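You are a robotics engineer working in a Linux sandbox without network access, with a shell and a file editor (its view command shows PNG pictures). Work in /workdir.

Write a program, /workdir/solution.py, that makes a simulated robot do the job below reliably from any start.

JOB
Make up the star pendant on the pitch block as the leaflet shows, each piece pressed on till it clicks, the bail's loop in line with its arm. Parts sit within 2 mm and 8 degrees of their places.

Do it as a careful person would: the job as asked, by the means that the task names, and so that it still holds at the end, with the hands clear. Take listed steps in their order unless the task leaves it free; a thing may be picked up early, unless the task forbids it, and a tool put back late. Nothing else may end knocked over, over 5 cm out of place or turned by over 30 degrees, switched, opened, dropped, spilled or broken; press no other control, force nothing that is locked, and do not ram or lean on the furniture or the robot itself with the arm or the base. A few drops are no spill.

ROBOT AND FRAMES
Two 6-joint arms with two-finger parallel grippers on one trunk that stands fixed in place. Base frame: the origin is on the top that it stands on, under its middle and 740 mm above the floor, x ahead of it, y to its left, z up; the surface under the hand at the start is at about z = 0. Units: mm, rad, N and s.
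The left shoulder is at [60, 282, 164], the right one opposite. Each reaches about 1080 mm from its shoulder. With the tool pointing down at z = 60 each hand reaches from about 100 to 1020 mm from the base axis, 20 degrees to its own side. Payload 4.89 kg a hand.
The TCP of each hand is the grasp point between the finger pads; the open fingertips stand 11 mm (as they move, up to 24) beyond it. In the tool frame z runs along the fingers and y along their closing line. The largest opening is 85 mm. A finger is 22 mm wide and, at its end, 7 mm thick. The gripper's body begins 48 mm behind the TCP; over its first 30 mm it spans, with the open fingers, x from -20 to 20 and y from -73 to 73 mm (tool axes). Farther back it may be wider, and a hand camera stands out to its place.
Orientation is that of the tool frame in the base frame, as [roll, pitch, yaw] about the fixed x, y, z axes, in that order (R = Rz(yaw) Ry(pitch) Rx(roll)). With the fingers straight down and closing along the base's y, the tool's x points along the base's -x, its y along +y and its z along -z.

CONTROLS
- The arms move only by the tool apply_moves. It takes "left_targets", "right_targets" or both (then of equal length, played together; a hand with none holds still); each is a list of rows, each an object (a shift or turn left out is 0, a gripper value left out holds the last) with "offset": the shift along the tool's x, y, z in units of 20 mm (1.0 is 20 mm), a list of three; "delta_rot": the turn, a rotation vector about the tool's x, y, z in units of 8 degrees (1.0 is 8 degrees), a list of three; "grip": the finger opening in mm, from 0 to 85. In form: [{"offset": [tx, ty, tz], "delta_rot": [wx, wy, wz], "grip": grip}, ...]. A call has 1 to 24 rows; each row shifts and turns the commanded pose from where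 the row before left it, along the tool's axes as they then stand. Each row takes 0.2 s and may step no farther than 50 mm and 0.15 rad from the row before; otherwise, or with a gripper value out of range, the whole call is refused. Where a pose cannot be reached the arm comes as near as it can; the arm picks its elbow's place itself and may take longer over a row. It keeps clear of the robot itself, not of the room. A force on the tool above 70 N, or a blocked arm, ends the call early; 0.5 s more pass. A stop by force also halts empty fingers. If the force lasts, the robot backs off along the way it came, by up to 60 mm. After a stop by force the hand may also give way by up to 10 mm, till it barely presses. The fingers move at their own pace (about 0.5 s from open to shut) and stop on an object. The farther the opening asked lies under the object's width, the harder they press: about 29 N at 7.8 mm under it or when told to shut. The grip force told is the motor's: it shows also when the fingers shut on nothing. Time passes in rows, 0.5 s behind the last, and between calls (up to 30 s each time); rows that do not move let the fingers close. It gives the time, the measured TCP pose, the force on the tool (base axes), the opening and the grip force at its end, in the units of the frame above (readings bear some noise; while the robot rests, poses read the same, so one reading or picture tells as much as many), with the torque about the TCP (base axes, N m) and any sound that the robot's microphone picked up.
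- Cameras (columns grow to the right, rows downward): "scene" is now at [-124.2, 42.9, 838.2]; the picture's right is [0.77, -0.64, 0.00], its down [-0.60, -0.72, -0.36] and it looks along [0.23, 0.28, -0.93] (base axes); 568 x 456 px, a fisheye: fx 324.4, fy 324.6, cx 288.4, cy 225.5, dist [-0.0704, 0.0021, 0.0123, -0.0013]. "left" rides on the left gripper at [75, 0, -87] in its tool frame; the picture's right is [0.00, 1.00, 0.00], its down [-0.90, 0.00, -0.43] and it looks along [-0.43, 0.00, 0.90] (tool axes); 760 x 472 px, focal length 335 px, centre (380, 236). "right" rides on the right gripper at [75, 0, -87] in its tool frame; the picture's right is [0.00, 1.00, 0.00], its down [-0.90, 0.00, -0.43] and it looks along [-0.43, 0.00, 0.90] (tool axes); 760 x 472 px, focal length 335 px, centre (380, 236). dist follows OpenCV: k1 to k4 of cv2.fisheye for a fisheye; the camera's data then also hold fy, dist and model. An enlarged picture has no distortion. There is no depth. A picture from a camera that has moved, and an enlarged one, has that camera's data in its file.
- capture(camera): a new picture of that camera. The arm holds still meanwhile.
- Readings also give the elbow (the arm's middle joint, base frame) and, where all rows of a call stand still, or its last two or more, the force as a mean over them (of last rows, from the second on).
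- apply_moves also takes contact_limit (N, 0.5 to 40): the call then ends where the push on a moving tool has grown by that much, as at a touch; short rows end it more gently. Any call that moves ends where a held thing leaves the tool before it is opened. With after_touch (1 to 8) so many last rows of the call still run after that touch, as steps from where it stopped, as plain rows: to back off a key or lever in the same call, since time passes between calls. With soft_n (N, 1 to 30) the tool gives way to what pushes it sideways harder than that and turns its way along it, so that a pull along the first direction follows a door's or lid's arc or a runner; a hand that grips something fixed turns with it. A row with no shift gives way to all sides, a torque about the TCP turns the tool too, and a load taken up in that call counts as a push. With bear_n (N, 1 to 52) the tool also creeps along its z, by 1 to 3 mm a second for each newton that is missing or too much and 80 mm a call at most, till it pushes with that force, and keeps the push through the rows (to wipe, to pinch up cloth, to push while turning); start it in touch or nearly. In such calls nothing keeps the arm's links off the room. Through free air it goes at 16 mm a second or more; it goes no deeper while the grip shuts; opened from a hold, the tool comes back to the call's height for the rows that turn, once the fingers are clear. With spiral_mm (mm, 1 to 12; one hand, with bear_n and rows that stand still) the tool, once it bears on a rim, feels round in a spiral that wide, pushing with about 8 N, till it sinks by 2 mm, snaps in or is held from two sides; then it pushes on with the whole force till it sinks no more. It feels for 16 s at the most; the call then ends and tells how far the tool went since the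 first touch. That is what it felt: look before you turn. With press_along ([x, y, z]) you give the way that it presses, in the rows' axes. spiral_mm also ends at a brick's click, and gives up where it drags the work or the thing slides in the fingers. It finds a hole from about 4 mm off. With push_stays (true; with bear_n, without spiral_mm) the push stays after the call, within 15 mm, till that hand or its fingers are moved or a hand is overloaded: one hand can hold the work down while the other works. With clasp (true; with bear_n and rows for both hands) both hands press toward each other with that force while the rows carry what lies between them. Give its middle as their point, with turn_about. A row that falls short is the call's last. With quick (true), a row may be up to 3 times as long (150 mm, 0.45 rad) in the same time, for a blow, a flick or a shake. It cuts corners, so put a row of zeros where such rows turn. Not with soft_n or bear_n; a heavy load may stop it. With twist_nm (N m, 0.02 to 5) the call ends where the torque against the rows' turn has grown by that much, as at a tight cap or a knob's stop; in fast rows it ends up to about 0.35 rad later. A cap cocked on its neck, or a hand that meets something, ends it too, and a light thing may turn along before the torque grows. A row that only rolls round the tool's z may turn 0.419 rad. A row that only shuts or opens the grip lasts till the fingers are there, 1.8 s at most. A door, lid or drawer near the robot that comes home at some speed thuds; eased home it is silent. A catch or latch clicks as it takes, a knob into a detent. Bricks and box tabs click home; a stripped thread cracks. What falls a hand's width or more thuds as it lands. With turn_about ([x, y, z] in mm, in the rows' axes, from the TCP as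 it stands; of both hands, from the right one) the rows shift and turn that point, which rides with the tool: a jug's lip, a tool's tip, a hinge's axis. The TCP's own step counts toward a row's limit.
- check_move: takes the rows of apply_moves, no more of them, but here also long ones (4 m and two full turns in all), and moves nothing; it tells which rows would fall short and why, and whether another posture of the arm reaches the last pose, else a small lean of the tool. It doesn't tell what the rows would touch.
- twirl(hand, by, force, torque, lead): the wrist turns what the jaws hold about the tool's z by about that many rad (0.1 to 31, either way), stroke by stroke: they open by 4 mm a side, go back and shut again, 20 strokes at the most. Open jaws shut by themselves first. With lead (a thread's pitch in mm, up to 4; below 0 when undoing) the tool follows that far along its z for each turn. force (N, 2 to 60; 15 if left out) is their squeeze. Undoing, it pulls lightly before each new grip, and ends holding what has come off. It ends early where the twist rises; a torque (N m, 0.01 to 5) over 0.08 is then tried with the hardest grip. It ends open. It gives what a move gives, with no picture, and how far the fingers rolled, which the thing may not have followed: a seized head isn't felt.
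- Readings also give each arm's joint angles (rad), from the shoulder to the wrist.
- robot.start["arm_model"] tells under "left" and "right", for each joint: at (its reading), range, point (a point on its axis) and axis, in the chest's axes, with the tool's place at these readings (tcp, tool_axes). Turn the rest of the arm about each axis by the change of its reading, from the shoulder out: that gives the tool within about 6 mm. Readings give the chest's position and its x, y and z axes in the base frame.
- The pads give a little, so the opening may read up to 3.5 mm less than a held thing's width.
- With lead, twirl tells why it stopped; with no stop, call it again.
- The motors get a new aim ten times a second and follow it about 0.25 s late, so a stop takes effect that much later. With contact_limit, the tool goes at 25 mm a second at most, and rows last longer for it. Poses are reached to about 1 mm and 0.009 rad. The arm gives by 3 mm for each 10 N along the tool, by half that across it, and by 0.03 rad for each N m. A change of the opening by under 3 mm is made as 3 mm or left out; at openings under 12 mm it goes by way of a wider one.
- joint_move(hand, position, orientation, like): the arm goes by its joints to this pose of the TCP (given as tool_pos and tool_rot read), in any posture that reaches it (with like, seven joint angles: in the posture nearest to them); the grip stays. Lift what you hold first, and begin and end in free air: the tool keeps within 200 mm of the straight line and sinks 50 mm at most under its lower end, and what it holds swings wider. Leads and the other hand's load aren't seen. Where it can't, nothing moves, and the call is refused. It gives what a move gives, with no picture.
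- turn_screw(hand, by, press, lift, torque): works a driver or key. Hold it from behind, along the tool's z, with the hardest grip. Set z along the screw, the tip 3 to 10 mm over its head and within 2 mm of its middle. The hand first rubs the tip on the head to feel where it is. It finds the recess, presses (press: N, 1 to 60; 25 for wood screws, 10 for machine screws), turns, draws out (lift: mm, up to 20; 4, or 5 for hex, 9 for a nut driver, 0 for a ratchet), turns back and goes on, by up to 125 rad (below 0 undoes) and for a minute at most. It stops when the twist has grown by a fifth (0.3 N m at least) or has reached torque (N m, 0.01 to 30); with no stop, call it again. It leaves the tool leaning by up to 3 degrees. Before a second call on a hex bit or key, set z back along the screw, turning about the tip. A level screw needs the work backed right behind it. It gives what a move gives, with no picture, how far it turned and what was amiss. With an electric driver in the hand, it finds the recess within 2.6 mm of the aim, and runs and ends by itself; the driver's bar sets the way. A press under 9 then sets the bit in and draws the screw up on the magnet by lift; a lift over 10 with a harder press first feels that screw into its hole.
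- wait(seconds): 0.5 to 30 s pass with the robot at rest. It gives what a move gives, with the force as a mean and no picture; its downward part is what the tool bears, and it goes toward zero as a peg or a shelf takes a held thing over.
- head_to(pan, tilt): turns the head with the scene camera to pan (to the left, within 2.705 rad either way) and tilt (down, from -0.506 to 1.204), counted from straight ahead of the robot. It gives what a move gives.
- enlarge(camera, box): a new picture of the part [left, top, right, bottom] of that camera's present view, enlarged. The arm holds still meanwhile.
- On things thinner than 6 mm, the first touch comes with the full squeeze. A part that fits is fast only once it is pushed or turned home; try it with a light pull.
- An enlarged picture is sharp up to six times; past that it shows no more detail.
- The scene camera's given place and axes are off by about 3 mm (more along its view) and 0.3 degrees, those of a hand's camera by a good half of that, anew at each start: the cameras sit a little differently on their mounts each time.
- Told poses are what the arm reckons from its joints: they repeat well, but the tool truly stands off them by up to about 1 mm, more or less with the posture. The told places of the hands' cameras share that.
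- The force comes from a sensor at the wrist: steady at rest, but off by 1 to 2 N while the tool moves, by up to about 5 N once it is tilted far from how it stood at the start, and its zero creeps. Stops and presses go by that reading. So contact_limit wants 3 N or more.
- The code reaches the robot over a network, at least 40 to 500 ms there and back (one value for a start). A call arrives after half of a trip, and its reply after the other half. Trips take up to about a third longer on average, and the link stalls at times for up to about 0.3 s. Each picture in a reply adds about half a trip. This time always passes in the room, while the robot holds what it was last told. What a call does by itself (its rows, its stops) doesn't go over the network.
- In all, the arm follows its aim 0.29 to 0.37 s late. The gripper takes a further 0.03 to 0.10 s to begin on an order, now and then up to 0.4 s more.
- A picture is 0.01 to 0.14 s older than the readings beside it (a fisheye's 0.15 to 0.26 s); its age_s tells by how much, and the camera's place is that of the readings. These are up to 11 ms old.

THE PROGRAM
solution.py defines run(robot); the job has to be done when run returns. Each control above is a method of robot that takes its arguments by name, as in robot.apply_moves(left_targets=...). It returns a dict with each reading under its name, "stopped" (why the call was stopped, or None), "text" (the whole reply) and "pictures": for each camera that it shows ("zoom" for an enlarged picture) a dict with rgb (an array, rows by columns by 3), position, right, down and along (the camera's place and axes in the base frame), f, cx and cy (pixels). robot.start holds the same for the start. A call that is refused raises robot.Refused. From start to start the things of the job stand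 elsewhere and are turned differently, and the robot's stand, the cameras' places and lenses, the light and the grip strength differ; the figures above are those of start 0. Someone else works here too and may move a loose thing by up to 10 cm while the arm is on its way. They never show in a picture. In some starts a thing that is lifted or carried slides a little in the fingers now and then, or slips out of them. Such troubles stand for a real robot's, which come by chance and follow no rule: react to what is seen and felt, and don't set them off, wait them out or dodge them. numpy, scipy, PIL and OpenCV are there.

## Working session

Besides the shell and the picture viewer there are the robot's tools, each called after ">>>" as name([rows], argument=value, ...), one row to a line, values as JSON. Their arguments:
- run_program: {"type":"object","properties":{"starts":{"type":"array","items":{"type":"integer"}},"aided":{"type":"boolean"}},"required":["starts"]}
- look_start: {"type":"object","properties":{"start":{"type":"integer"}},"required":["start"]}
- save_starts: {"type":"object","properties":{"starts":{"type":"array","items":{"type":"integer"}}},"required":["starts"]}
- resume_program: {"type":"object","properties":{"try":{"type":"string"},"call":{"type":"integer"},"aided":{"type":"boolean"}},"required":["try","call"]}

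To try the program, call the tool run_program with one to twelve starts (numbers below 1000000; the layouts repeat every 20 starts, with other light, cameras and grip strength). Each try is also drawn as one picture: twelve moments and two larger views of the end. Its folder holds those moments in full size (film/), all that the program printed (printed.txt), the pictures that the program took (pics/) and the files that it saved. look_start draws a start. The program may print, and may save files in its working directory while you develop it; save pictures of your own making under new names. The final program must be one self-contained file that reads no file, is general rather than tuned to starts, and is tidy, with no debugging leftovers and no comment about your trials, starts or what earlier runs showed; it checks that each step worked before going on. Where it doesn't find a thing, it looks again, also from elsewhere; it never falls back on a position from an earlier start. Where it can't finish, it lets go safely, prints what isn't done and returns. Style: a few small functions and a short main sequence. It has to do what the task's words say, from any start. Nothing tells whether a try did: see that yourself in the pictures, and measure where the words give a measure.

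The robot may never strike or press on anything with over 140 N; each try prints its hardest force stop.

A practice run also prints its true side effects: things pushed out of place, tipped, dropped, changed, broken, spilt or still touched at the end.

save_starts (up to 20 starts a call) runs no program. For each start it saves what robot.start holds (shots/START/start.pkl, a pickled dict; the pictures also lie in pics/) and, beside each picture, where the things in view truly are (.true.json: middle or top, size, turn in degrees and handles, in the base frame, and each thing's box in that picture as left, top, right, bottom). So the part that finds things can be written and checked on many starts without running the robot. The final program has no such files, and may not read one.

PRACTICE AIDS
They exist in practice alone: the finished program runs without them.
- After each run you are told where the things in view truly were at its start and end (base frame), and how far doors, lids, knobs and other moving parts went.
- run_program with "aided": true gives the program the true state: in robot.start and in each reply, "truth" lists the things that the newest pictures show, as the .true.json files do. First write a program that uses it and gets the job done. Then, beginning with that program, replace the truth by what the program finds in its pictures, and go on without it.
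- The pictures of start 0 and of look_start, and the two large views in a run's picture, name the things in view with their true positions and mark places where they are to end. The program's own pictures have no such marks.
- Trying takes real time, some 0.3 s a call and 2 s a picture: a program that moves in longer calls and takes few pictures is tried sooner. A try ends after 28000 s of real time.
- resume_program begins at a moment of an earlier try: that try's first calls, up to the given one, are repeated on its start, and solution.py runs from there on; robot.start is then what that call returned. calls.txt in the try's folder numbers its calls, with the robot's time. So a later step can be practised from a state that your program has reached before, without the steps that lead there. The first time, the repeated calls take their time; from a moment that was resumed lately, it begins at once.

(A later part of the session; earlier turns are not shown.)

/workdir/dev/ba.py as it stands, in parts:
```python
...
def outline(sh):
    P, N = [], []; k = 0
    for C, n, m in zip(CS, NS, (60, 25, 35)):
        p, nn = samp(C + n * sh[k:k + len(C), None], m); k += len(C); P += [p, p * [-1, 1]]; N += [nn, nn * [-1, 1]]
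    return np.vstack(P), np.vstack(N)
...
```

View /workdir/pics/a.png

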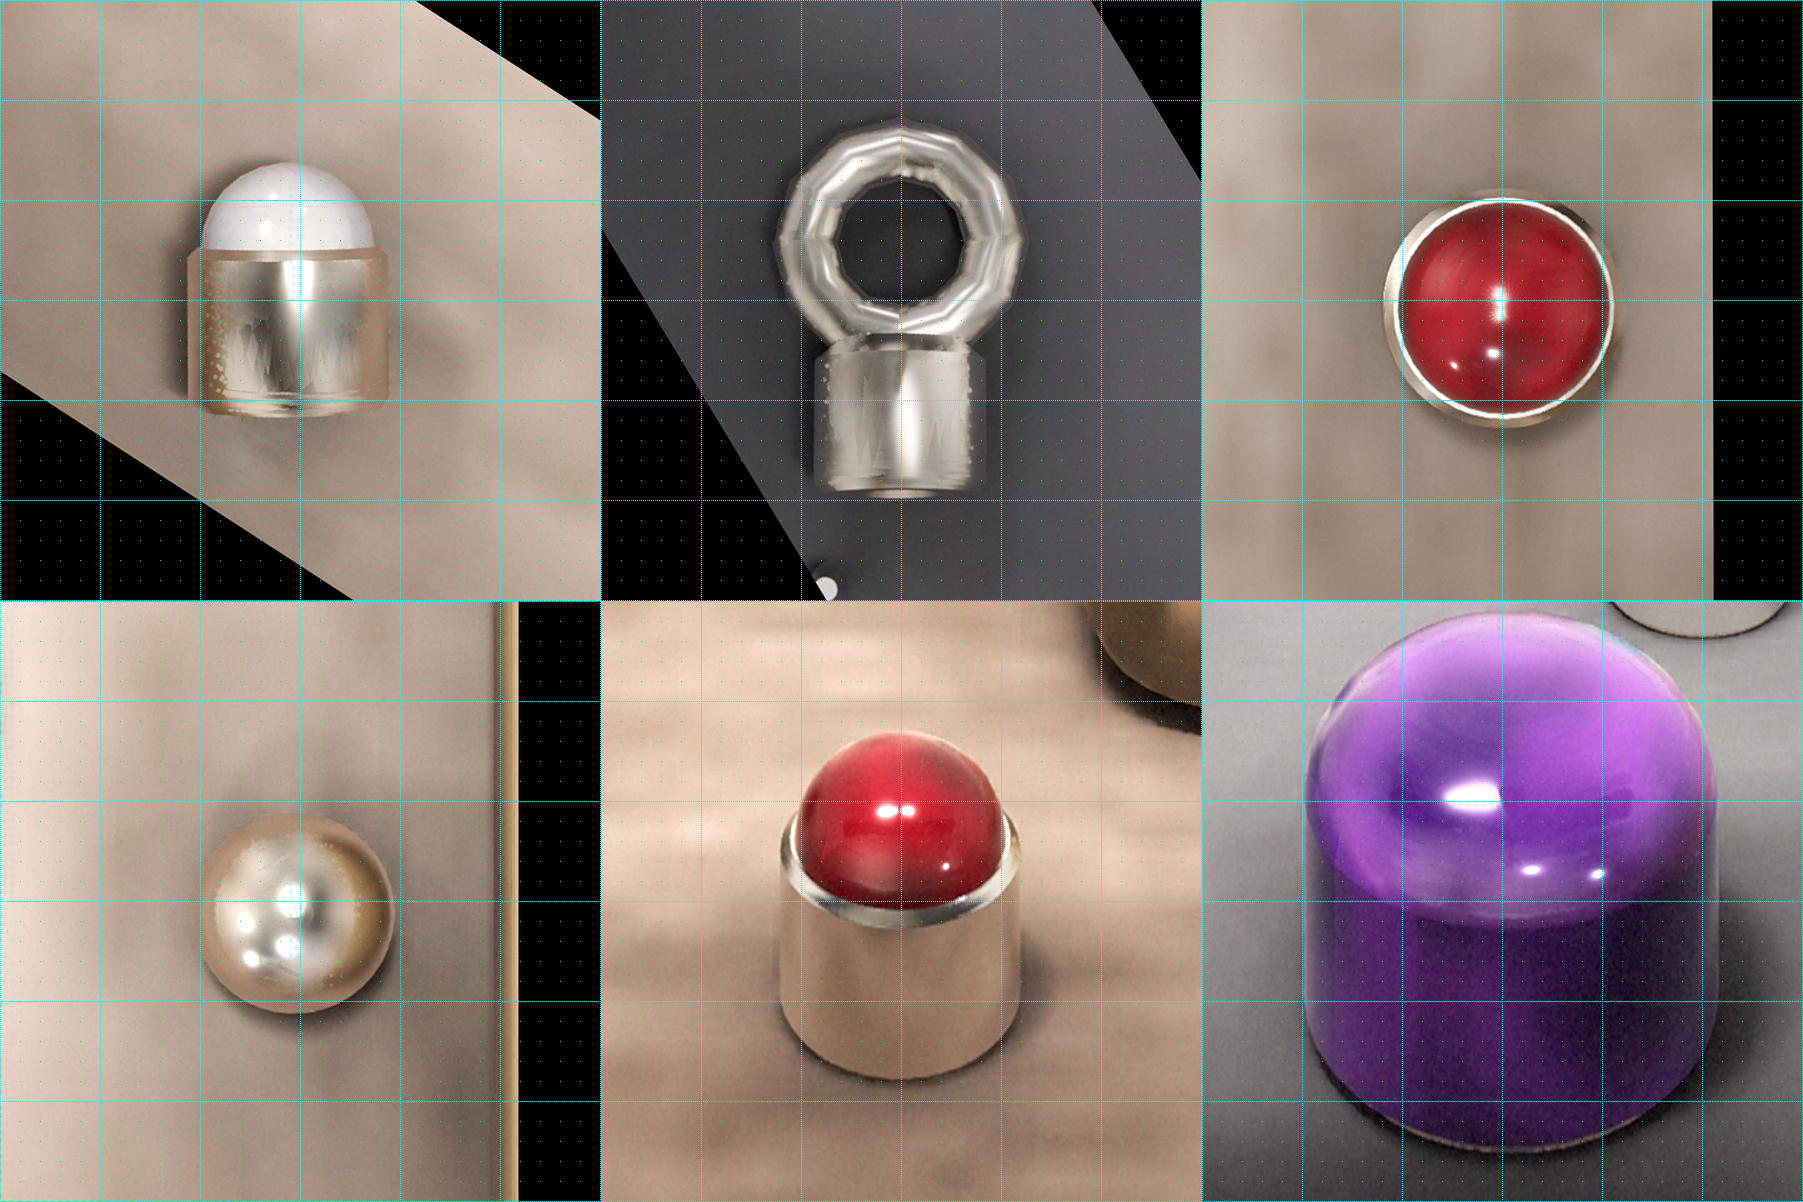

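```bash
cd /workdir/dev; mkdir -p src; cat > src/a_head.py <<'EOF'
import cv2
import numpy as np
from scipy import ndimage, optimize
from scipy.spatial.transform import Rotation


def turn(axis, degrees):
    return Rotation.from_euler(axis, degrees, degrees=True).as_matrix()


def unit(v):
    return v / np.linalg.norm(v, axis=-1, keepdims=True)


def attitude(yaw, tilt=0.0):
    """Tool axes: fingers down, then leant so that the camera rises, then turned about the vertical."""
    return turn("z", yaw) @ turn("y", tilt) @ np.diag([-1.0, 1.0, -1.0])


UP = np.array([0.0, 0.0, 1.0])
CAMERA_AT = np.array([75.0, 0.0, -87.0])
CAMERA_AXES = turn("y", -25.5) @ turn("z", 90)


class Unfinished(Exception):
    pass


def fingertip(width):
    """How far the fingertips stand beyond the TCP at this opening."""
    return np.sqrt(57.5 ** 2 - (width / 2 - 5.7) ** 2) - 33.0

EOF
cat > src/b_hand.py <<'EOF'

class View:
    """A picture of a hand camera, with the corrected camera pose."""

    def __init__(self, picture, hand):
        self.rgb = picture["rgb"].astype(np.float32)
        self.f, self.centre = picture["f"], np.array([picture["cx"], picture["cy"]]) - 0.5
        axes = np.column_stack([picture["right"], picture["down"], picture["along"]])
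        self.told_axes = Rotation.from_matrix(axes).as_matrix()
        self.told_origin = hand.pos + self.told_axes @ CAMERA_AXES.T @ CAMERA_AT
        self.correct(hand.mount)

    def correct(self, mount):
        self.origin = self.told_origin + self.told_axes @ mount[:3]
        self.axes = self.told_axes @ Rotation.from_rotvec(mount[3:], degrees=True).as_matrix()

    def project(self, points):
        q = (points - self.origin) @ self.axes
        return self.centre + self.f * q[..., :2] / q[..., 2:]

    def lift(self, pixels, z):
        """The points at height z that these pixels show."""
        flat = (pixels - self.centre) / self.f
        rays = flat @ self.axes[:, :2].T + self.axes[:, 2]
        return self.origin + rays * ((z - self.origin[2]) / rays[..., 2])[..., None]

    def sample(self, image, points):
        pixels = self.project(points).astype(np.float32)
        return cv2.remap(image, pixels, None, cv2.INTER_LINEAR, borderValue=(np.nan,) * 3)


class Hand:
    def __init__(self, robot, side):
        self.robot, self.side = robot, side
        self.yaw = self.tilt = 0.0
        self.mount = np.zeros(6)
        self.read(robot.start)

    def read(self, reply):
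        self.reply = reply
        self.pos = np.array(reply[self.side + "_tool_pos"], float)
        self.rot = Rotation.from_euler("xyz", reply[self.side + "_tool_rot"]).as_matrix()
        self.width = reply[self.side + "_width"]

    def play(self, rows, **options):
        """Run rows; returns why they were stopped, if they were."""
        for first in range(0, len(rows), 24):
            self.read(self.robot.apply_moves(**{self.side + "_targets": rows[first:first + 24]}, **options))
            if self.reply["stopped"]:
                return self.reply["stopped"]

    def rows_to(self, point, yaw, tilt, at, step):
        """Rows that bring the tool point `at` straight to `point`."""
        start = self.pos + self.rot @ at
        swing = np.hypot(yaw - self.yaw, tilt - self.tilt)
        count = int(max(np.linalg.norm(point - start) / step, swing / 7.5)) + 1
        rows, pos, rot = [], self.pos, self.rot
        for s in np.arange(1, count + 1) / count:
            new_rot = attitude(self.yaw + s * (yaw - self.yaw), self.tilt + s * (tilt - self.tilt))
            new_pos = start + s * (point - start) - new_rot @ at
            spin = Rotation.from_matrix(rot.T @ new_rot).as_rotvec(degrees=True)
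            rows.append({"offset": list(rot.T @ (new_pos - pos) / 20), "delta_rot": list(spin / 8)})
            pos, rot = new_pos, new_rot
        return rows

    def move(self, point, yaw=None, tilt=None, at=(0, 0, 0), step=40.0, **options):
        yaw, tilt = self.yaw if yaw is None else yaw, self.tilt if tilt is None else tilt
        rows = self.rows_to(np.asarray(point, float), yaw, tilt, np.asarray(at, float), step)
        self.yaw, self.tilt = yaw, tilt
        return self.play(rows + [{}], **options)

    def settle(self, point, at=(0, 0, 0)):
        """Correct the arm's lag until the tool point stands within a fifth of a millimetre."""
        for _ in range(4):
            if np.linalg.norm(self.pos + self.rot @ at - point) < 0.2:
                break
            self.move(point, at=at)

    def grip(self, width):
        self.play([{"grip": float(width)}, {}])

    def look(self, point, zoom):
        """An enlarged picture centred on `point`, as far as the camera's field allows."""
        q = CAMERA_AXES.T @ (self.rot.T @ (point - self.pos) - CAMERA_AT)
        size = np.array([760, 472])
        half = size / 2 / zoom
        centre = np.clip(size / 2 + 335 * q[:2] / q[2], half, size - half)
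        box = [int(round(v)) for v in (*(centre - half), *(centre + half))]
        return View(self.robot.enlarge(camera=self.side, box=box)["pictures"]["zoom"], self)

    def view(self, point, distance, zoom, yaw=0.0, tilt=0.0, aside=0.0):
        """Stand off from `point`, so that it lies `aside` degrees from the tool's z, and look at it."""
        self.move(point, yaw, tilt, at=CAMERA_AT + turn("y", -aside) @ UP * distance)
        return self.look(point, zoom)

EOF
cat > src/c_outline.py <<'EOF'

def star_outline(inset, ends):
    """Points and outward normals of the recess (inset 0) or the star; y runs toward the bail."""
    points, normals = [], []
    for angle, waist, end in zip((0, 90, 180, 270), (46, 46, 61.5, 46), ends):
        along = np.arange(17.5, end, 1.0)
        half = 4.65 + 11.8 * (np.maximum(waist - along, 0) / (waist - 16.45)) ** 2.2
        for side in (1, -1):
            normal = unit(np.column_stack([side + 0 * half, -np.gradient(half), 0 * half]))
            point = np.column_stack([side * half, along, 0 * half]) - inset * normal
            points.append(point @ turn("z", angle).T)
            normals.append(normal @ turn("z", angle).T)
    return np.vstack(points), np.vstack(normals)


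RECESS = star_outline(0.0, (70, 60, 72, 60))
STAR = star_outline(0.45, (59, 45, 61, 45))


def placed(pose, points):
    """Points of a flat thing with pose (x, y, z, yaw), in the base frame."""
    return np.asarray(points, float) @ turn("z", pose[3]).T + pose[:3]


def outline_in(view, outline, pose, depth):
    """The outline as the view sees it: the far walls of a recess show their foot."""
    points, normals = placed(pose, outline[0]), outline[1] @ turn("z", pose[3]).T
    points[((view.origin - points) * normals).sum(1) < 0, 2] -= depth
    return points, normals


def edges_in(view, image, points, normals, reach):
    """For each point, the pixel of the steepest fall along its normal, and whether there is one."""
    steps = np.arange(-reach - 0.3, reach + 0.31, 0.04)
    tracks = points[:, None] + normals[:, None] * steps[:, None]
    fall = -ndimage.gaussian_filter1d(view.sample(image, tracks), 3, axis=1, order=1, mode="nearest")
    seen = np.isfinite(fall).all(1)
    fall = np.nan_to_num(fall)
    seen &= fall.max(1) > 0.25 * np.percentile(fall.max(1), 80)
    return view.project(tracks[np.arange(len(points)), fall.argmax(1)]), seen


def fit_outline(views, channel, outline, pose, depth=0.0, hand=None, reaches=(4.0, 1.5, 0.6)):
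    """Fit a flat outline's pose and, if a hand is given, the mount of its camera.

    Returns the pose and the share of the outline's points that were found in their place."""
    images = [channel(view.rgb) for view in views]
    guess = np.r_[pose, hand.mount] if hand else np.array(pose, float)
    prior = np.array([0, 0, 0 if hand else 3.0, 0, .05, .05, .05, .5, .5, .5])[:len(guess)]

    def misses(x):
        found = []
        for view, (pixels, seen) in zip(views, edges):
            if hand:
                view.correct(x[4:])
            points, normals = outline_in(view, outline, x, depth)
            found.append(((view.lift(pixels, points[:, 2]) - points) * normals).sum(1)[seen])
        return np.concatenate(found)

    x = guess
    for reach in reaches:
        edges = [edges_in(view, image, *outline_in(view, outline, x, depth), reach) for view, image in zip(views, images)]
        x = optimize.least_squares(lambda x: np.r_[misses(x), prior * (x - guess)], x, loss="cauchy", f_scale=reach / 4).x
    share = (abs(misses(x)) < 0.35).sum() / len(views) / len(outline[0])
    if hand:
        hand.mount = x[4:]
    return x[:4], share


def brightness(rgb):
    return np.sqrt(rgb[..., 1] + rgb[..., 2])


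def paleness(rgb):
    """Low on the red pitch, high on anything else."""
    rgb = cv2.GaussianBlur(rgb, (0, 0), 0.8)
    return (rgb[..., 1] - rgb[..., 0]) / (rgb.sum(-1) + 30)


def calibrate(hand, block):
    """Measure the camera's mount and the block's pose from several views of the empty recess."""
    views = [hand.view(block[:3], distance, distance / 130, yaw, tilt, aside) for yaw, tilt, distance, aside in
             ((0, 15, 230, 15), (80, 0, 190, 15), (0, -15, 200, 15), (-80, 0, 190, 15), (0, 0, 170, 0), (0, 0, 170, 25))]
    block, _ = fit_outline(views[:1], brightness, RECESS, block, 1.5)
    return fit_outline(views, brightness, RECESS, block, 1.5, hand)

EOF
cat > src/dev.py <<'EOF'

import pickle
np.set_printoptions(precision=2, suppress=True, linewidth=200)
def save(name, obj): pickle.dump(obj, open(name + '.pk', 'wb'))
def dump(name, view): save(name, dict(view.__dict__, rgb=view.rgb.astype(np.uint8)))
def extra(h): return h.reply['text'].split('head pan, tilt')[1].split('\n', 1)[1:] 
def state(h, tag=''): print(tag, 'pos', h.pos, 'F', h.reply[h.side + '_ft_force'], 'T', h.reply[h.side + '_torque'], 'w', h.width, 'gf', h.reply[h.side + '_gripper_force'], extra(h))
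def truth(robot):
    return robot.capture(camera='scene')['truth']
EOF
cat > e5.py <<'EOF'
def run(robot):
    T = {t['name']: t for t in robot.start['truth']}
    L, R = Hand(robot, 'left'), Hand(robot, 'right')
    for h in (L, R): h.move([*h.pos[:2], 390])
    L.move([400, 330, 420]); R.move([330, -80, 390])
    b0 = np.r_[T['pitch block']['centre'][:2], 23.5, T['pitch block']['yaw']]
    bR, q = calibrate(R, b0); print('right', bR, q, R.mount)
    R.move([330, -80, 200], 0, 0); R.move([330, -300, 300])
    bL, q = calibrate(L, b0); print('left', bL, q, L.mount)
    s = np.r_[T['big silver star']['centre'][:2], 14.5, T['big silver star']['yaw']]
    views = [L.view(s[:3], 200, 1.7, 0, 10, 10), L.view(s[:3], 180, 1.6, 45, 0, 25)]
    s, q = fit_outline(views, brightness, STAR, s); print('star', s, q)
    yaw = s[3] + 90 + 45
    L.grip(34)
    at = [0, 0, fingertip(25)]
    L.move(s[:3] + UP * 15, yaw, 0, at); state(L); L.settle(s[:3] + UP * 15, at); state(L)
    L.move(s[:3] + UP * 1, at=at, step=4, contact_limit=4); state(L)
    L.grip(15); state(L, 'gripped')
    v = L.look(s[:3], 1.5); dump('held0', v)
    s, q = fit_outline([v], brightness, STAR, s, reaches=(1.5, .6)); print('star', s, q)
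    at = L.rot.T @ (s[:3] - L.pos); dyaw = s[3] - yaw; print(at, dyaw)
    L.move(s[:3] + UP * 30, at=at, step=10); state(L)
    L.move(bL[:3] + UP * 20, bL[3] - dyaw, at=at, step=25); state(L)
    L.move(bL[:3] + UP * 5, at=at, step=5); L.settle(bL[:3] + UP * 5, at); state(L)
    v = L.look(bL[:3], 1.5); dump('held1', v)
    L.move(bL[:3] - UP * 2, at=at, step=1, contact_limit=4); state(L, 'touch')
    L.play([{}] * 4, bear_n=20); state(L, 'press')
    dump('held2', L.look(bL[:3], 1.5))
    L.grip(32); state(L)
    L.move(L.pos + UP * 30)
    dump('seated', L.view(bL[:3], 200, 1.6, 0, 10, 10))
    save('state', dict(bR=bR, bL=bL, mR=R.mount, mL=L.mount))
    L.move([400, 330, 420], 0, 0)
    R.move([330, 0, 200])
    for k, p in enumerate([(0, 48), (0, 0), (0, -48), (33, 0), (-33, 0)]):
        p = placed(bR, [*p, 0])
        dump(f'pin{k}a', R.view(p, 150, 5, 0 if k > 2 else 90, 0, 0))
        dump(f'pin{k}b', R.view(p, 170, 5, 0 if k > 2 else 90, -20, 25))
    R.move([330, 0, 200], 0, 0)
EOF
cat src/a_*.py src/b_*.py src/c_*.py src/dev.py e5.py > ../solution.py; python3 -c "
import sys; sys.path.insert(0,'..')
from solution import *
print(CAMERA_AXES)"
```

```text
[[ 0.   -0.9  -0.43]
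 [ 1.    0.    0.  ]
 [ 0.   -0.43  0.9 ]]
```

>>> run_program(starts=[0], aided=true)

```text
start 0: the program ran to its end; ended at 124 s after 81 calls; force stops 0; side effects: none; picture: runs/009_start0/film.png
truly, at the start (base frame, mm): pitch block middle [312.0, 141.0, 12.0], turned -87.0 degrees; big silver star middle [303.0, 343.0, 17.0], turned -91.0 degrees; amethyst middle [267.0, -126.0, 15.0], turned 76.0 degrees; drilled silver ball middle [384.0, -114.0, 4.0], turned 116.0 degrees; drilled silver ball middle [385.0, -72.0, 4.0], turned -29.0 degrees; leaflet middle [535.0, 170.0, 133.0], turned -89.0 degrees; stone tray middle [303.0, -75.0, 7.0], turned -90.0 degrees
truly, at the end (base frame, mm): pitch block middle [312.0, 141.0, 12.0], turned -87.0 degrees; big silver star middle [313.0, 141.0, 26.0], turned -87.0 degrees; amethyst middle [267.0, -126.0, 15.0], turned 76.0 degrees; garnet setting middle [303.0, -12.0, 12.0], turned -90.0 degrees; garnet setting middle [207.0, 31.0, 6.0], turned -179.0 degrees; turquoise setting middle [349.0, -80.0, 12.0], turned -174.0 degrees; turquoise setting middle [303.0, -138.0, 12.0], turned -90.0 degrees; moonstone setting middle [210.0, -65.0, 5.0], turned -147.0 degrees; drilled silver ball middle [218.0, -121.0, 4.0], turned -137.0 degrees; drilled silver ball middle [384.0, -114.0, 4.0], turned 116.0 degrees; drilled silver ball middle [385.0, -72.0, 4.0], turned -29.0 degrees; drilled silver ball middle [303.0, -96.0, 10.0], turned -25.0 degrees; bail middle [292.0, -65.0, 9.0], turned -121.0 degrees; stone tray middle [303.0, -75.0, 7.0], turned -90.0 degrees; leaflet middle [535.0, 170.0, 133.0], turned -89.0 degrees; plate tray middle [304.0, 343.0, 7.0], turned -91.0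 degrees
right [313.88 141.54  23.75 -86.86] 0.8754295532646048 [ 1.18 -3.43 -1.99 -0.45 -0.03  0.05]
left [314.43 141.4   23.82 -86.87] 0.9278350515463918 [-0.69  0.02  3.08  0.02 -0.12 -0.01]
star [303.93 343.37  14.22 -91.43] 0.9612676056338029
 pos [303.6 343.1  53.5] F [0.6, 0.5, -0.1] T [-0.03, 0.06, 0.01] w 34.3 gf 0.0 []
 pos [303.3 343.3  53.3] F [0.9, 0.1, -0.7] T [0.04, 0.11, 0.0] w 34.3 gf 0.0 []
 pos [304.  344.3  39.4] F [0.4, 0.0, -0.4] T [0.03, 0.04, 0.01] w 34.3 gf 0.2 []
gripped pos [303.9 344.3  39.3] F [0.1, -0.1, 0.0] T [0.06, 0.0, 0.0] w 23.1 gf 28.9 []
star [303.59 343.96  13.86 -91.41] 0.5387323943661971
[ 0.46  0.   25.44] -134.97831525171097
 pos [304.2 343.7  69.5] F [0.5, -0.1, -1.3] T [0.06, 0.05, -0.01] w 23.1 gf 28.6 []
 pos [314.  141.1  68.5] F [0.1, 0.2, -1.1] T [-0.01, 0.01, 0.01] w 23.1 gf 27.8 []
 pos [314.1 141.2  54.2] F [0.5, -0.3, -0.8] T [0.07, 0.03, 0.01] w 23.1 gf 28.3 []
touch pos [314.8 141.7  48.5] F [0.8, -0.7, 0.1] T [0.12, 0.08, 0.01] w 23.1 gf 28.6 ["stopped in row 9 (left hand): the force on the tool changed by as much as was asked; the commanded pose now lies on the row's line, as far along as the tool got"]
press pos [314.8 141.7  48. ] F [-4.0, 2.2, 19.4] T [0.16, 0.2, 0.02] w 23.1 gf 28.7 []
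 pos [314.8 141.7  48. ] F [0.5, -0.6, 0.2] T [0.12, 0.05, 0.0] w 32.8 gf 0.0 []
```

```bash
cd /workdir/dev; ls; cat src/a_head.py src/b_hand.py src/c_outline.py src/dev.py e5.py
```

```text
an.py
ba.py
ba2.py
ba3.py
base.py
dims.py
e1.py
e2.py
e3.py
e4.py
e5.py
show.py
src
import cv2
import numpy as np
from scipy import ndimage, optimize
from scipy.spatial.transform import Rotation


def turn(axis, degrees):
    return Rotation.from_euler(axis, degrees, degrees=True).as_matrix()


def unit(v):
    return v / np.linalg.norm(v, axis=-1, keepdims=True)


def attitude(yaw, tilt=0.0):
    """Tool axes: fingers down, then leant so that the camera rises, then turned about the vertical."""
    return turn("z", yaw) @ turn("y", tilt) @ np.diag([-1.0, 1.0, -1.0])


UP = np.array([0.0, 0.0, 1.0])
CAMERA_AT = np.array([75.0, 0.0, -87.0])
CAMERA_AXES = turn("y", -25.5) @ turn("z", 90)


class Unfinished(Exception):
    pass


def fingertip(width):
    """How far the fingertips stand beyond the TCP at this opening."""
    return np.sqrt(57.5 ** 2 - (width / 2 - 5.7) ** 2) - 33.0


class View:
    """A picture of a hand camera, with the corrected camera pose."""

    def __init__(self, picture, hand):
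        self.rgb = picture["rgb"].astype(np.float32)
        self.f, self.centre = picture["f"], np.array([picture["cx"], picture["cy"]]) - 0.5
        axes = np.column_stack([picture["right"], picture["down"], picture["along"]])
        self.told_axes = Rotation.from_matrix(axes).as_matrix()
        self.told_origin = hand.pos + self.told_axes @ CAMERA_AXES.T @ CAMERA_AT
        self.correct(hand.mount)

    def correct(self, mount):
        self.origin = self.told_origin + self.told_axes @ mount[:3]
        self.axes = self.told_axes @ Rotation.from_rotvec(mount[3:], degrees=True).as_matrix()

    def project(self, points):
        q = (points - self.origin) @ self.axes
        return self.centre + self.f * q[..., :2] / q[..., 2:]

    def lift(self, pixels, z):
        """The points at height z that these pixels show."""
        flat = (pixels - self.centre) / self.f
        rays = flat @ self.axes[:, :2].T + self.axes[:, 2]
        return self.origin + rays * ((z - self.origin[2]) / rays[..., 2])[..., None]

    def sample(self, image, points):
        pixels = self.project(points).astype(np.float32)
        return cv2.remap(image, pixels, None, cv2.INTER_LINEAR, borderValue=(np.nan,) * 3)


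class Hand:
    def __init__(self, robot, side):
        self.robot, self.side = robot, side
        self.yaw = self.tilt = 0.0
        self.mount = np.zeros(6)
        self.read(robot.start)

    def read(self, reply):
        self.reply = reply
        self.pos = np.array(reply[self.side + "_tool_pos"], float)
        self.rot = Rotation.from_euler("xyz", reply[self.side + "_tool_rot"]).as_matrix()
        self.width = reply[self.side + "_width"]

    def play(self, rows, **options):
        """Run rows; returns why they were stopped, if they were."""
        for first in range(0, len(rows), 24):
            self.read(self.robot.apply_moves(**{self.side + "_targets": rows[first:first + 24]}, **options))
            if self.reply["stopped"]:
                return self.reply["stopped"]

    def rows_to(self, point, yaw, tilt, at, step):
        """Rows that bring the tool point `at` straight to `point`."""
        start = self.pos + self.rot @ at
        swing = np.hypot(yaw - self.yaw, tilt - self.tilt)
        count = int(max(np.linalg.norm(point - start) / step, swing / 7.5)) + 1
        rows, pos, rot = [], self.pos, self.rot
        for s in np.arange(1, count + 1) / count:
            new_rot = attitude(self.yaw + s * (yaw - self.yaw), self.tilt + s * (tilt - self.tilt))
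            new_pos = start + s * (point - start) - new_rot @ at
            spin = Rotation.from_matrix(rot.T @ new_rot).as_rotvec(degrees=True)
            rows.append({"offset": list(rot.T @ (new_pos - pos) / 20), "delta_rot": list(spin / 8)})
            pos, rot = new_pos, new_rot
        return rows

    def move(self, point, yaw=None, tilt=None, at=(0, 0, 0), step=40.0, **options):
        yaw, tilt = self.yaw if yaw is None else yaw, self.tilt if tilt is None else tilt
        rows = self.rows_to(np.asarray(point, float), yaw, tilt, np.asarray(at, float), step)
        self.yaw, self.tilt = yaw, tilt
        return self.play(rows + [{}], **options)

    def settle(self, point, at=(0, 0, 0)):
        """Correct the arm's lag until the tool point stands within a fifth of a millimetre."""
        for _ in range(4):
            if np.linalg.norm(self.pos + self.rot @ at - point) < 0.2:
                break
            self.move(point, at=at)

    def grip(self, width):
        self.play([{"grip": float(width)}, {}])

    def look(self, point, zoom):
        """An enlarged picture centred on `point`, as far as the camera's field allows."""
        q = CAMERA_AXES.T @ (self.rot.T @ (point - self.pos) - CAMERA_AT)
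        size = np.array([760, 472])
        half = size / 2 / zoom
        centre = np.clip(size / 2 + 335 * q[:2] / q[2], half, size - half)
        box = [int(round(v)) for v in (*(centre - half), *(centre + half))]
        return View(self.robot.enlarge(camera=self.side, box=box)["pictures"]["zoom"], self)

    def view(self, point, distance, zoom, yaw=0.0, tilt=0.0, aside=0.0):
        """Stand off from `point`, so that it lies `aside` degrees from the tool's z, and look at it."""
        self.move(point, yaw, tilt, at=CAMERA_AT + turn("y", -aside) @ UP * distance)
        return self.look(point, zoom)


def star_outline(inset, ends):
    """Points and outward normals of the recess (inset 0) or the star; y runs toward the bail."""
    points, normals = [], []
    for angle, waist, end in zip((0, 90, 180, 270), (46, 46, 61.5, 46), ends):
        along = np.arange(17.5, end, 1.0)
        half = 4.65 + 11.8 * (np.maximum(waist - along, 0) / (waist - 16.45)) ** 2.2
        for side in (1, -1):
            normal = unit(np.column_stack([side + 0 * half, -np.gradient(half), 0 * half]))
            point = np.column_stack([side * half, along, 0 * half]) - inset * normal
            points.append(point @ turn("z", angle).T)
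            normals.append(normal @ turn("z", angle).T)
    return np.vstack(points), np.vstack(normals)


RECESS = star_outline(0.0, (70, 60, 72, 60))
STAR = star_outline(0.45, (59, 45, 61, 45))


def placed(pose, points):
    """Points of a flat thing with pose (x, y, z, yaw), in the base frame."""
    return np.asarray(points, float) @ turn("z", pose[3]).T + pose[:3]


def outline_in(view, outline, pose, depth):
    """The outline as the view sees it: the far walls of a recess show their foot."""
    points, normals = placed(pose, outline[0]), outline[1] @ turn("z", pose[3]).T
    points[((view.origin - points) * normals).sum(1) < 0, 2] -= depth
    return points, normals


def edges_in(view, image, points, normals, reach):
    """For each point, the pixel of the steepest fall along its normal, and whether there is one."""
    steps = np.arange(-reach - 0.3, reach + 0.31, 0.04)
    tracks = points[:, None] + normals[:, None] * steps[:, None]
    fall = -ndimage.gaussian_filter1d(view.sample(image, tracks), 3, axis=1, order=1, mode="nearest")
    seen = np.isfinite(fall).all(1)
    fall = np.nan_to_num(fall)
    seen &= fall.max(1) > 0.25 * np.percentile(fall.max(1), 80)
    return view.project(tracks[np.arange(len(points)), fall.argmax(1)]), seen


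def fit_outline(views, channel, outline, pose, depth=0.0, hand=None, reaches=(4.0, 1.5, 0.6)):
    """Fit a flat outline's pose and, if a hand is given, the mount of its camera.

    Returns the pose and the share of the outline's points that were found in their place."""
    images = [channel(view.rgb) for view in views]
    guess = np.r_[pose, hand.mount] if hand else np.array(pose, float)
    prior = np.array([0, 0, 0 if hand else 3.0, 0, .05, .05, .05, .5, .5, .5])[:len(guess)]

    def misses(x):
        found = []
        for view, (pixels, seen) in zip(views, edges):
            if hand:
                view.correct(x[4:])
            points, normals = outline_in(view, outline, x, depth)
            found.append(((view.lift(pixels, points[:, 2]) - points) * normals).sum(1)[seen])
        return np.concatenate(found)

    x = guess
    for reach in reaches:
        edges = [edges_in(view, image, *outline_in(view, outline, x, depth), reach) for view, image in zip(views, images)]
        x = optimize.least_squares(lambda x: np.r_[misses(x), prior * (x - guess)], x, loss="cauchy", f_scale=reach / 4).x
    share = (abs(misses(x)) < 0.35).sum() / len(views) / len(outline[0])
    if hand:
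        hand.mount = x[4:]
    return x[:4], share


def brightness(rgb):
    return np.sqrt(rgb[..., 1] + rgb[..., 2])


def paleness(rgb):
    """Low on the red pitch, high on anything else."""
    rgb = cv2.GaussianBlur(rgb, (0, 0), 0.8)
    return (rgb[..., 1] - rgb[..., 0]) / (rgb.sum(-1) + 30)


def calibrate(hand, block):
    """Measure the camera's mount and the block's pose from several views of the empty recess."""
    views = [hand.view(block[:3], distance, distance / 130, yaw, tilt, aside) for yaw, tilt, distance, aside in
             ((0, 15, 230, 15), (80, 0, 190, 15), (0, -15, 200, 15), (-80, 0, 190, 15), (0, 0, 170, 0), (0, 0, 170, 25))]
    block, _ = fit_outline(views[:1], brightness, RECESS, block, 1.5)
    return fit_outline(views, brightness, RECESS, block, 1.5, hand)


import pickle
np.set_printoptions(precision=2, suppress=True, linewidth=200)
def save(name, obj): pickle.dump(obj, open(name + '.pk', 'wb'))
def dump(name, view): save(name, dict(view.__dict__, rgb=view.rgb.astype(np.uint8)))
def extra(h): return h.reply['text'].split('head pan, tilt')[1].split('\n', 1)[1:] 
def state(h, tag=''): print(tag, 'pos', h.pos, 'F', h.reply[h.side + '_ft_force'], 'T', h.reply[h.side + '_torque'], 'w', h.width, 'gf', h.reply[h.side + '_gripper_force'], extra(h))
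def truth(robot):
    return robot.capture(camera='scene')['truth']
def run(robot):
    T = {t['name']: t for t in robot.start['truth']}
    L, R = Hand(robot, 'left'), Hand(robot, 'right')
    for h in (L, R): h.move([*h.pos[:2], 390])
    L.move([400, 330, 420]); R.move([330, -80, 390])
    b0 = np.r_[T['pitch block']['centre'][:2], 23.5, T['pitch block']['yaw']]
    bR, q = calibrate(R, b0); print('right', bR, q, R.mount)
    R.move([330, -80, 200], 0, 0); R.move([330, -300, 300])
    bL, q = calibrate(L, b0); print('left', bL, q, L.mount)
    s = np.r_[T['big silver star']['centre'][:2], 14.5, T['big silver star']['yaw']]
    views = [L.view(s[:3], 200, 1.7, 0, 10, 10), L.view(s[:3], 180, 1.6, 45, 0, 25)]
    s, q = fit_outline(views, brightness, STAR, s); print('star', s, q)
    yaw = s[3] + 90 + 45
    L.grip(34)
    at = [0, 0, fingertip(25)]
    L.move(s[:3] + UP * 15, yaw, 0, at); state(L); L.settle(s[:3] + UP * 15, at); state(L)
    L.move(s[:3] + UP * 1, at=at, step=4, contact_limit=4); state(L)
    L.grip(15); state(L, 'gripped')
    v = L.look(s[:3], 1.5); dump('held0', v)
    s, q = fit_outline([v], brightness, STAR, s, reaches=(1.5, .6)); print('star', s, q)
    at = L.rot.T @ (s[:3] - L.pos); dyaw = s[3] - yaw; print(at, dyaw)
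    L.move(s[:3] + UP * 30, at=at, step=10); state(L)
    L.move(bL[:3] + UP * 20, bL[3] - dyaw, at=at, step=25); state(L)
    L.move(bL[:3] + UP * 5, at=at, step=5); L.settle(bL[:3] + UP * 5, at); state(L)
    v = L.look(bL[:3], 1.5); dump('held1', v)
    L.move(bL[:3] - UP * 2, at=at, step=1, contact_limit=4); state(L, 'touch')
    L.play([{}] * 4, bear_n=20); state(L, 'press')
    dump('held2', L.look(bL[:3], 1.5))
    L.grip(32); state(L)
    L.move(L.pos + UP * 30)
    dump('seated', L.view(bL[:3], 200, 1.6, 0, 10, 10))
    save('state', dict(bR=bR, bL=bL, mR=R.mount, mL=L.mount))
    L.move([400, 330, 420], 0, 0)
    R.move([330, 0, 200])
    for k, p in enumerate([(0, 48), (0, 0), (0, -48), (33, 0), (-33, 0)]):
        p = placed(bR, [*p, 0])
        dump(f'pin{k}a', R.view(p, 150, 5, 0 if k > 2 else 90, 0, 0))
        dump(f'pin{k}b', R.view(p, 170, 5, 0 if k > 2 else 90, -20, 25))
    R.move([330, 0, 200], 0, 0)
```

```bash
cd /workdir; ls runs runs/009_start0 runs/009_start0/* | head -120; cat dev/show.py; cat runs/009_start0/printed.txt; tail -30 runs/009_start0/calls.txt
```

```text
runs/009_start0/calls.txt
runs/009_start0/film.png
runs/009_start0/held0.pk
runs/009_start0/held1.pk
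runs/009_start0/held2.pk
runs/009_start0/pin0a.pk
runs/009_start0/pin0b.pk
runs/009_start0/pin1a.pk
runs/009_start0/pin1b.pk
runs/009_start0/pin2a.pk
runs/009_start0/pin2b.pk
runs/009_start0/pin3a.pk
runs/009_start0/pin3b.pk
runs/009_start0/pin4a.pk
runs/009_start0/pin4b.pk
runs/009_start0/printed.txt
runs/009_start0/seated.pk
runs/009_start0/solution.py
runs/009_start0/state.pk

runs:
002_start1
003_start0
004_start0
004_start1
005_start10
005_start2
005_start3
005_start4
005_start5
005_start6
005_start7
005_start8
005_start9
006_start11
006_start12
006_start13
006_start14
006_start15
006_start16
006_start17
006_start18
006_start19
007_start0
008_start0
008_start1
009_start0

runs/009_start0:
calls.txt
film
film.png
held0.pk
held1.pk
held2.pk
pics
pin0a.pk
pin0b.pk
pin1a.pk
pin1b.pk
pin2a.pk
pin2b.pk
pin3a.pk
pin3b.pk
pin4a.pk
pin4b.pk
printed.txt
seated.pk
solution.py
state.pk

runs/009_start0/film:
00_0s.png
01_14s.png
02_27s.png
03_39s.png
04_51s.png
05_63s.png
06_69s.png
07_79s.png
08_92s.png
09_104s.png
10_116s.png
11_124s.png

runs/009_start0/pics:
000_left.json
000_left.png
000_right.json
000_right.png
000_scene.json
000_scene.png
007_zoom.json
007_zoom.png
010_zoom.json
010_zoom.png
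012_zoom.json
012_zoom.png
015_zoom.json
015_zoom.png
017_zoom.json
017_zoom.png
020_zoom.json
020_zoom.png
025_zoom.json
025_zoom.png
028_zoom.json
028_zoom.png
030_zoom.json
030_zoom.png
033_zoom.json
033_zoom.png
035_zoom.json
035_zoom.png
038_zoom.json
038_zoom.png
040_zoom.json
040_zoom.png
043_zoom.json
043_zoom.png
import sys, pickle, numpy as np, cv2
# show.py out.png [-r] [-c cols] [-s scale] files...
a=sys.argv[1:]; out=a.pop(0); rot=False; cols=2; sc=1.0; gain=False
while a[0].startswith('-'):
    o=a.pop(0)
    if o=='-r': rot=True
    if o=='-g': gain=True
    if o=='-c': cols=int(a.pop(0))
    if o=='-s': sc=float(a.pop(0))
ims=[]
for f in a:
    if f.endswith('.pkl'):
        d=pickle.load(open(f,'rb')); p=list(d['pictures'].values())[0] if 'pictures' in d else d
        im=np.ascontiguousarray(p['rgb'][:,:,::-1])
    else: im=cv2.imread(f)
    if rot: im=np.ascontiguousarray(im[::-1,::-1])
    if gain: im=np.clip(im*(235./np.percentile(im,99.7)),0,255).astype(np.uint8)
    if sc!=1: im=cv2.resize(im,None,fx=sc,fy=sc,interpolation=cv2.INTER_CUBIC if sc>1 else cv2.INTER_AREA)
    cv2.putText(im,f.split('/')[-1][:-4],(3,12),0,0.45,(0,255,255),1)
    ims.append(im)
h=max(i.shape[0] for i in ims); w=max(i.shape[1] for i in ims); cols=min(cols,len(ims))
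W=np.zeros((h*((len(ims)+cols-1)//cols),w*cols,3),np.uint8)
for k,i in enumerate(ims): W[(k//cols)*h:(k//cols)*h+i.shape[0],(k%cols)*w:(k%cols)*w+i.shape[1]]=i
cv2.imwrite(out,W); print(W.shape)
right [313.88 141.54  23.75 -86.86] 0.8754295532646048 [ 1.18 -3.43 -1.99 -0.45 -0.03  0.05]
left [314.43 141.4   23.82 -86.87] 0.9278350515463918 [-0.69  0.02  3.08  0.02 -0.12 -0.01]
star [303.93 343.37  14.22 -91.43] 0.9612676056338029
 pos [303.6 343.1  53.5] F [0.6, 0.5, -0.1] T [-0.03, 0.06, 0.01] w 34.3 gf 0.0 []
 pos [303.3 343.3  53.3] F [0.9, 0.1, -0.7] T [0.04, 0.11, 0.0] w 34.3 gf 0.0 []
 pos [304.  344.3  39.4] F [0.4, 0.0, -0.4] T [0.03, 0.04, 0.01] w 34.3 gf 0.2 []
gripped pos [303.9 344.3  39.3] F [0.1, -0.1, 0.0] T [0.06, 0.0, 0.0] w 23.1 gf 28.9 []
star [303.59 343.96  13.86 -91.41] 0.5387323943661971
[ 0.46  0.   25.44] -134.97831525171097
 pos [304.2 343.7  69.5] F [0.5, -0.1, -1.3] T [0.06, 0.05, -0.01] w 23.1 gf 28.6 []
 pos [314.  141.1  68.5] F [0.1, 0.2, -1.1] T [-0.01, 0.01, 0.01] w 23.1 gf 27.8 []
 pos [314.1 141.2  54.2] F [0.5, -0.3, -0.8] T [0.07, 0.03, 0.01] w 23.1 gf 28.3 []
touch pos [314.8 141.7  48.5] F [0.8, -0.7, 0.1] T [0.12, 0.08, 0.01] w 23.1 gf 28.6 ["stopped in row 9 (left hand): the force on the tool changed by as much as was asked; the commanded pose now lies on the row's line, as far along as the tool got"]
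press pos [314.8 141.7  48. ] F [-4.0, 2.2, 19.4] T [0.16, 0.2, 0.02] w 23.1 gf 28.7 []
 pos [314.8 141.7  48. ] F [0.5, -0.6, 0.2] T [0.12, 0.05, 0.0] w 32.8 gf 0.0 []
52 83.5 s apply_moves
53 85.2 s apply_moves
54 85.4 s enlarge
55 88.2 s apply_moves
56 89.5 s apply_moves
57 92.0 s apply_moves
58 92.2 s enlarge
59 95.2 s apply_moves
60 97.9 s apply_moves
61 101.6 s apply_moves
62 101.8 s enlarge
63 103.6 s apply_moves
64 103.8 s enlarge
65 105.6 s apply_moves
66 105.8 s enlarge
67 107.6 s apply_moves
68 107.8 s enlarge
69 109.6 s apply_moves
70 109.8 s enlarge
71 111.6 s apply_moves
72 111.8 s enlarge
73 115.7 s apply_moves
74 115.9 s enlarge
75 117.7 s apply_moves
76 117.9 s enlarge
77 119.7 s apply_moves
78 119.9 s enlarge
79 121.7 s apply_moves
80 121.9 s enlarge
81 124.3 s apply_moves
```

```bash
cd /workdir/dev; python - <<'E'
s=open('show.py').read()
s=s.replace("if f.endswith('.pkl'):","if f.endswith('.pkl') or f.endswith('.pk'):").replace("f.split('/')[-1][:-4]","f.split('/')[-1].rsplit('.',1)[0]")
open('show.py','w').write(s)
E
R=../runs/009_start0; python show.py ../pics/a.png -r $R/held0.pk $R/held1.pk $R/held2.pk $R/seated.pk;  python show.py ../pics/b.png -r $R/pin{0,1,2}{a,b}.pk
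```

```text
(944, 1520, 3)
(1416, 1520, 3)
```

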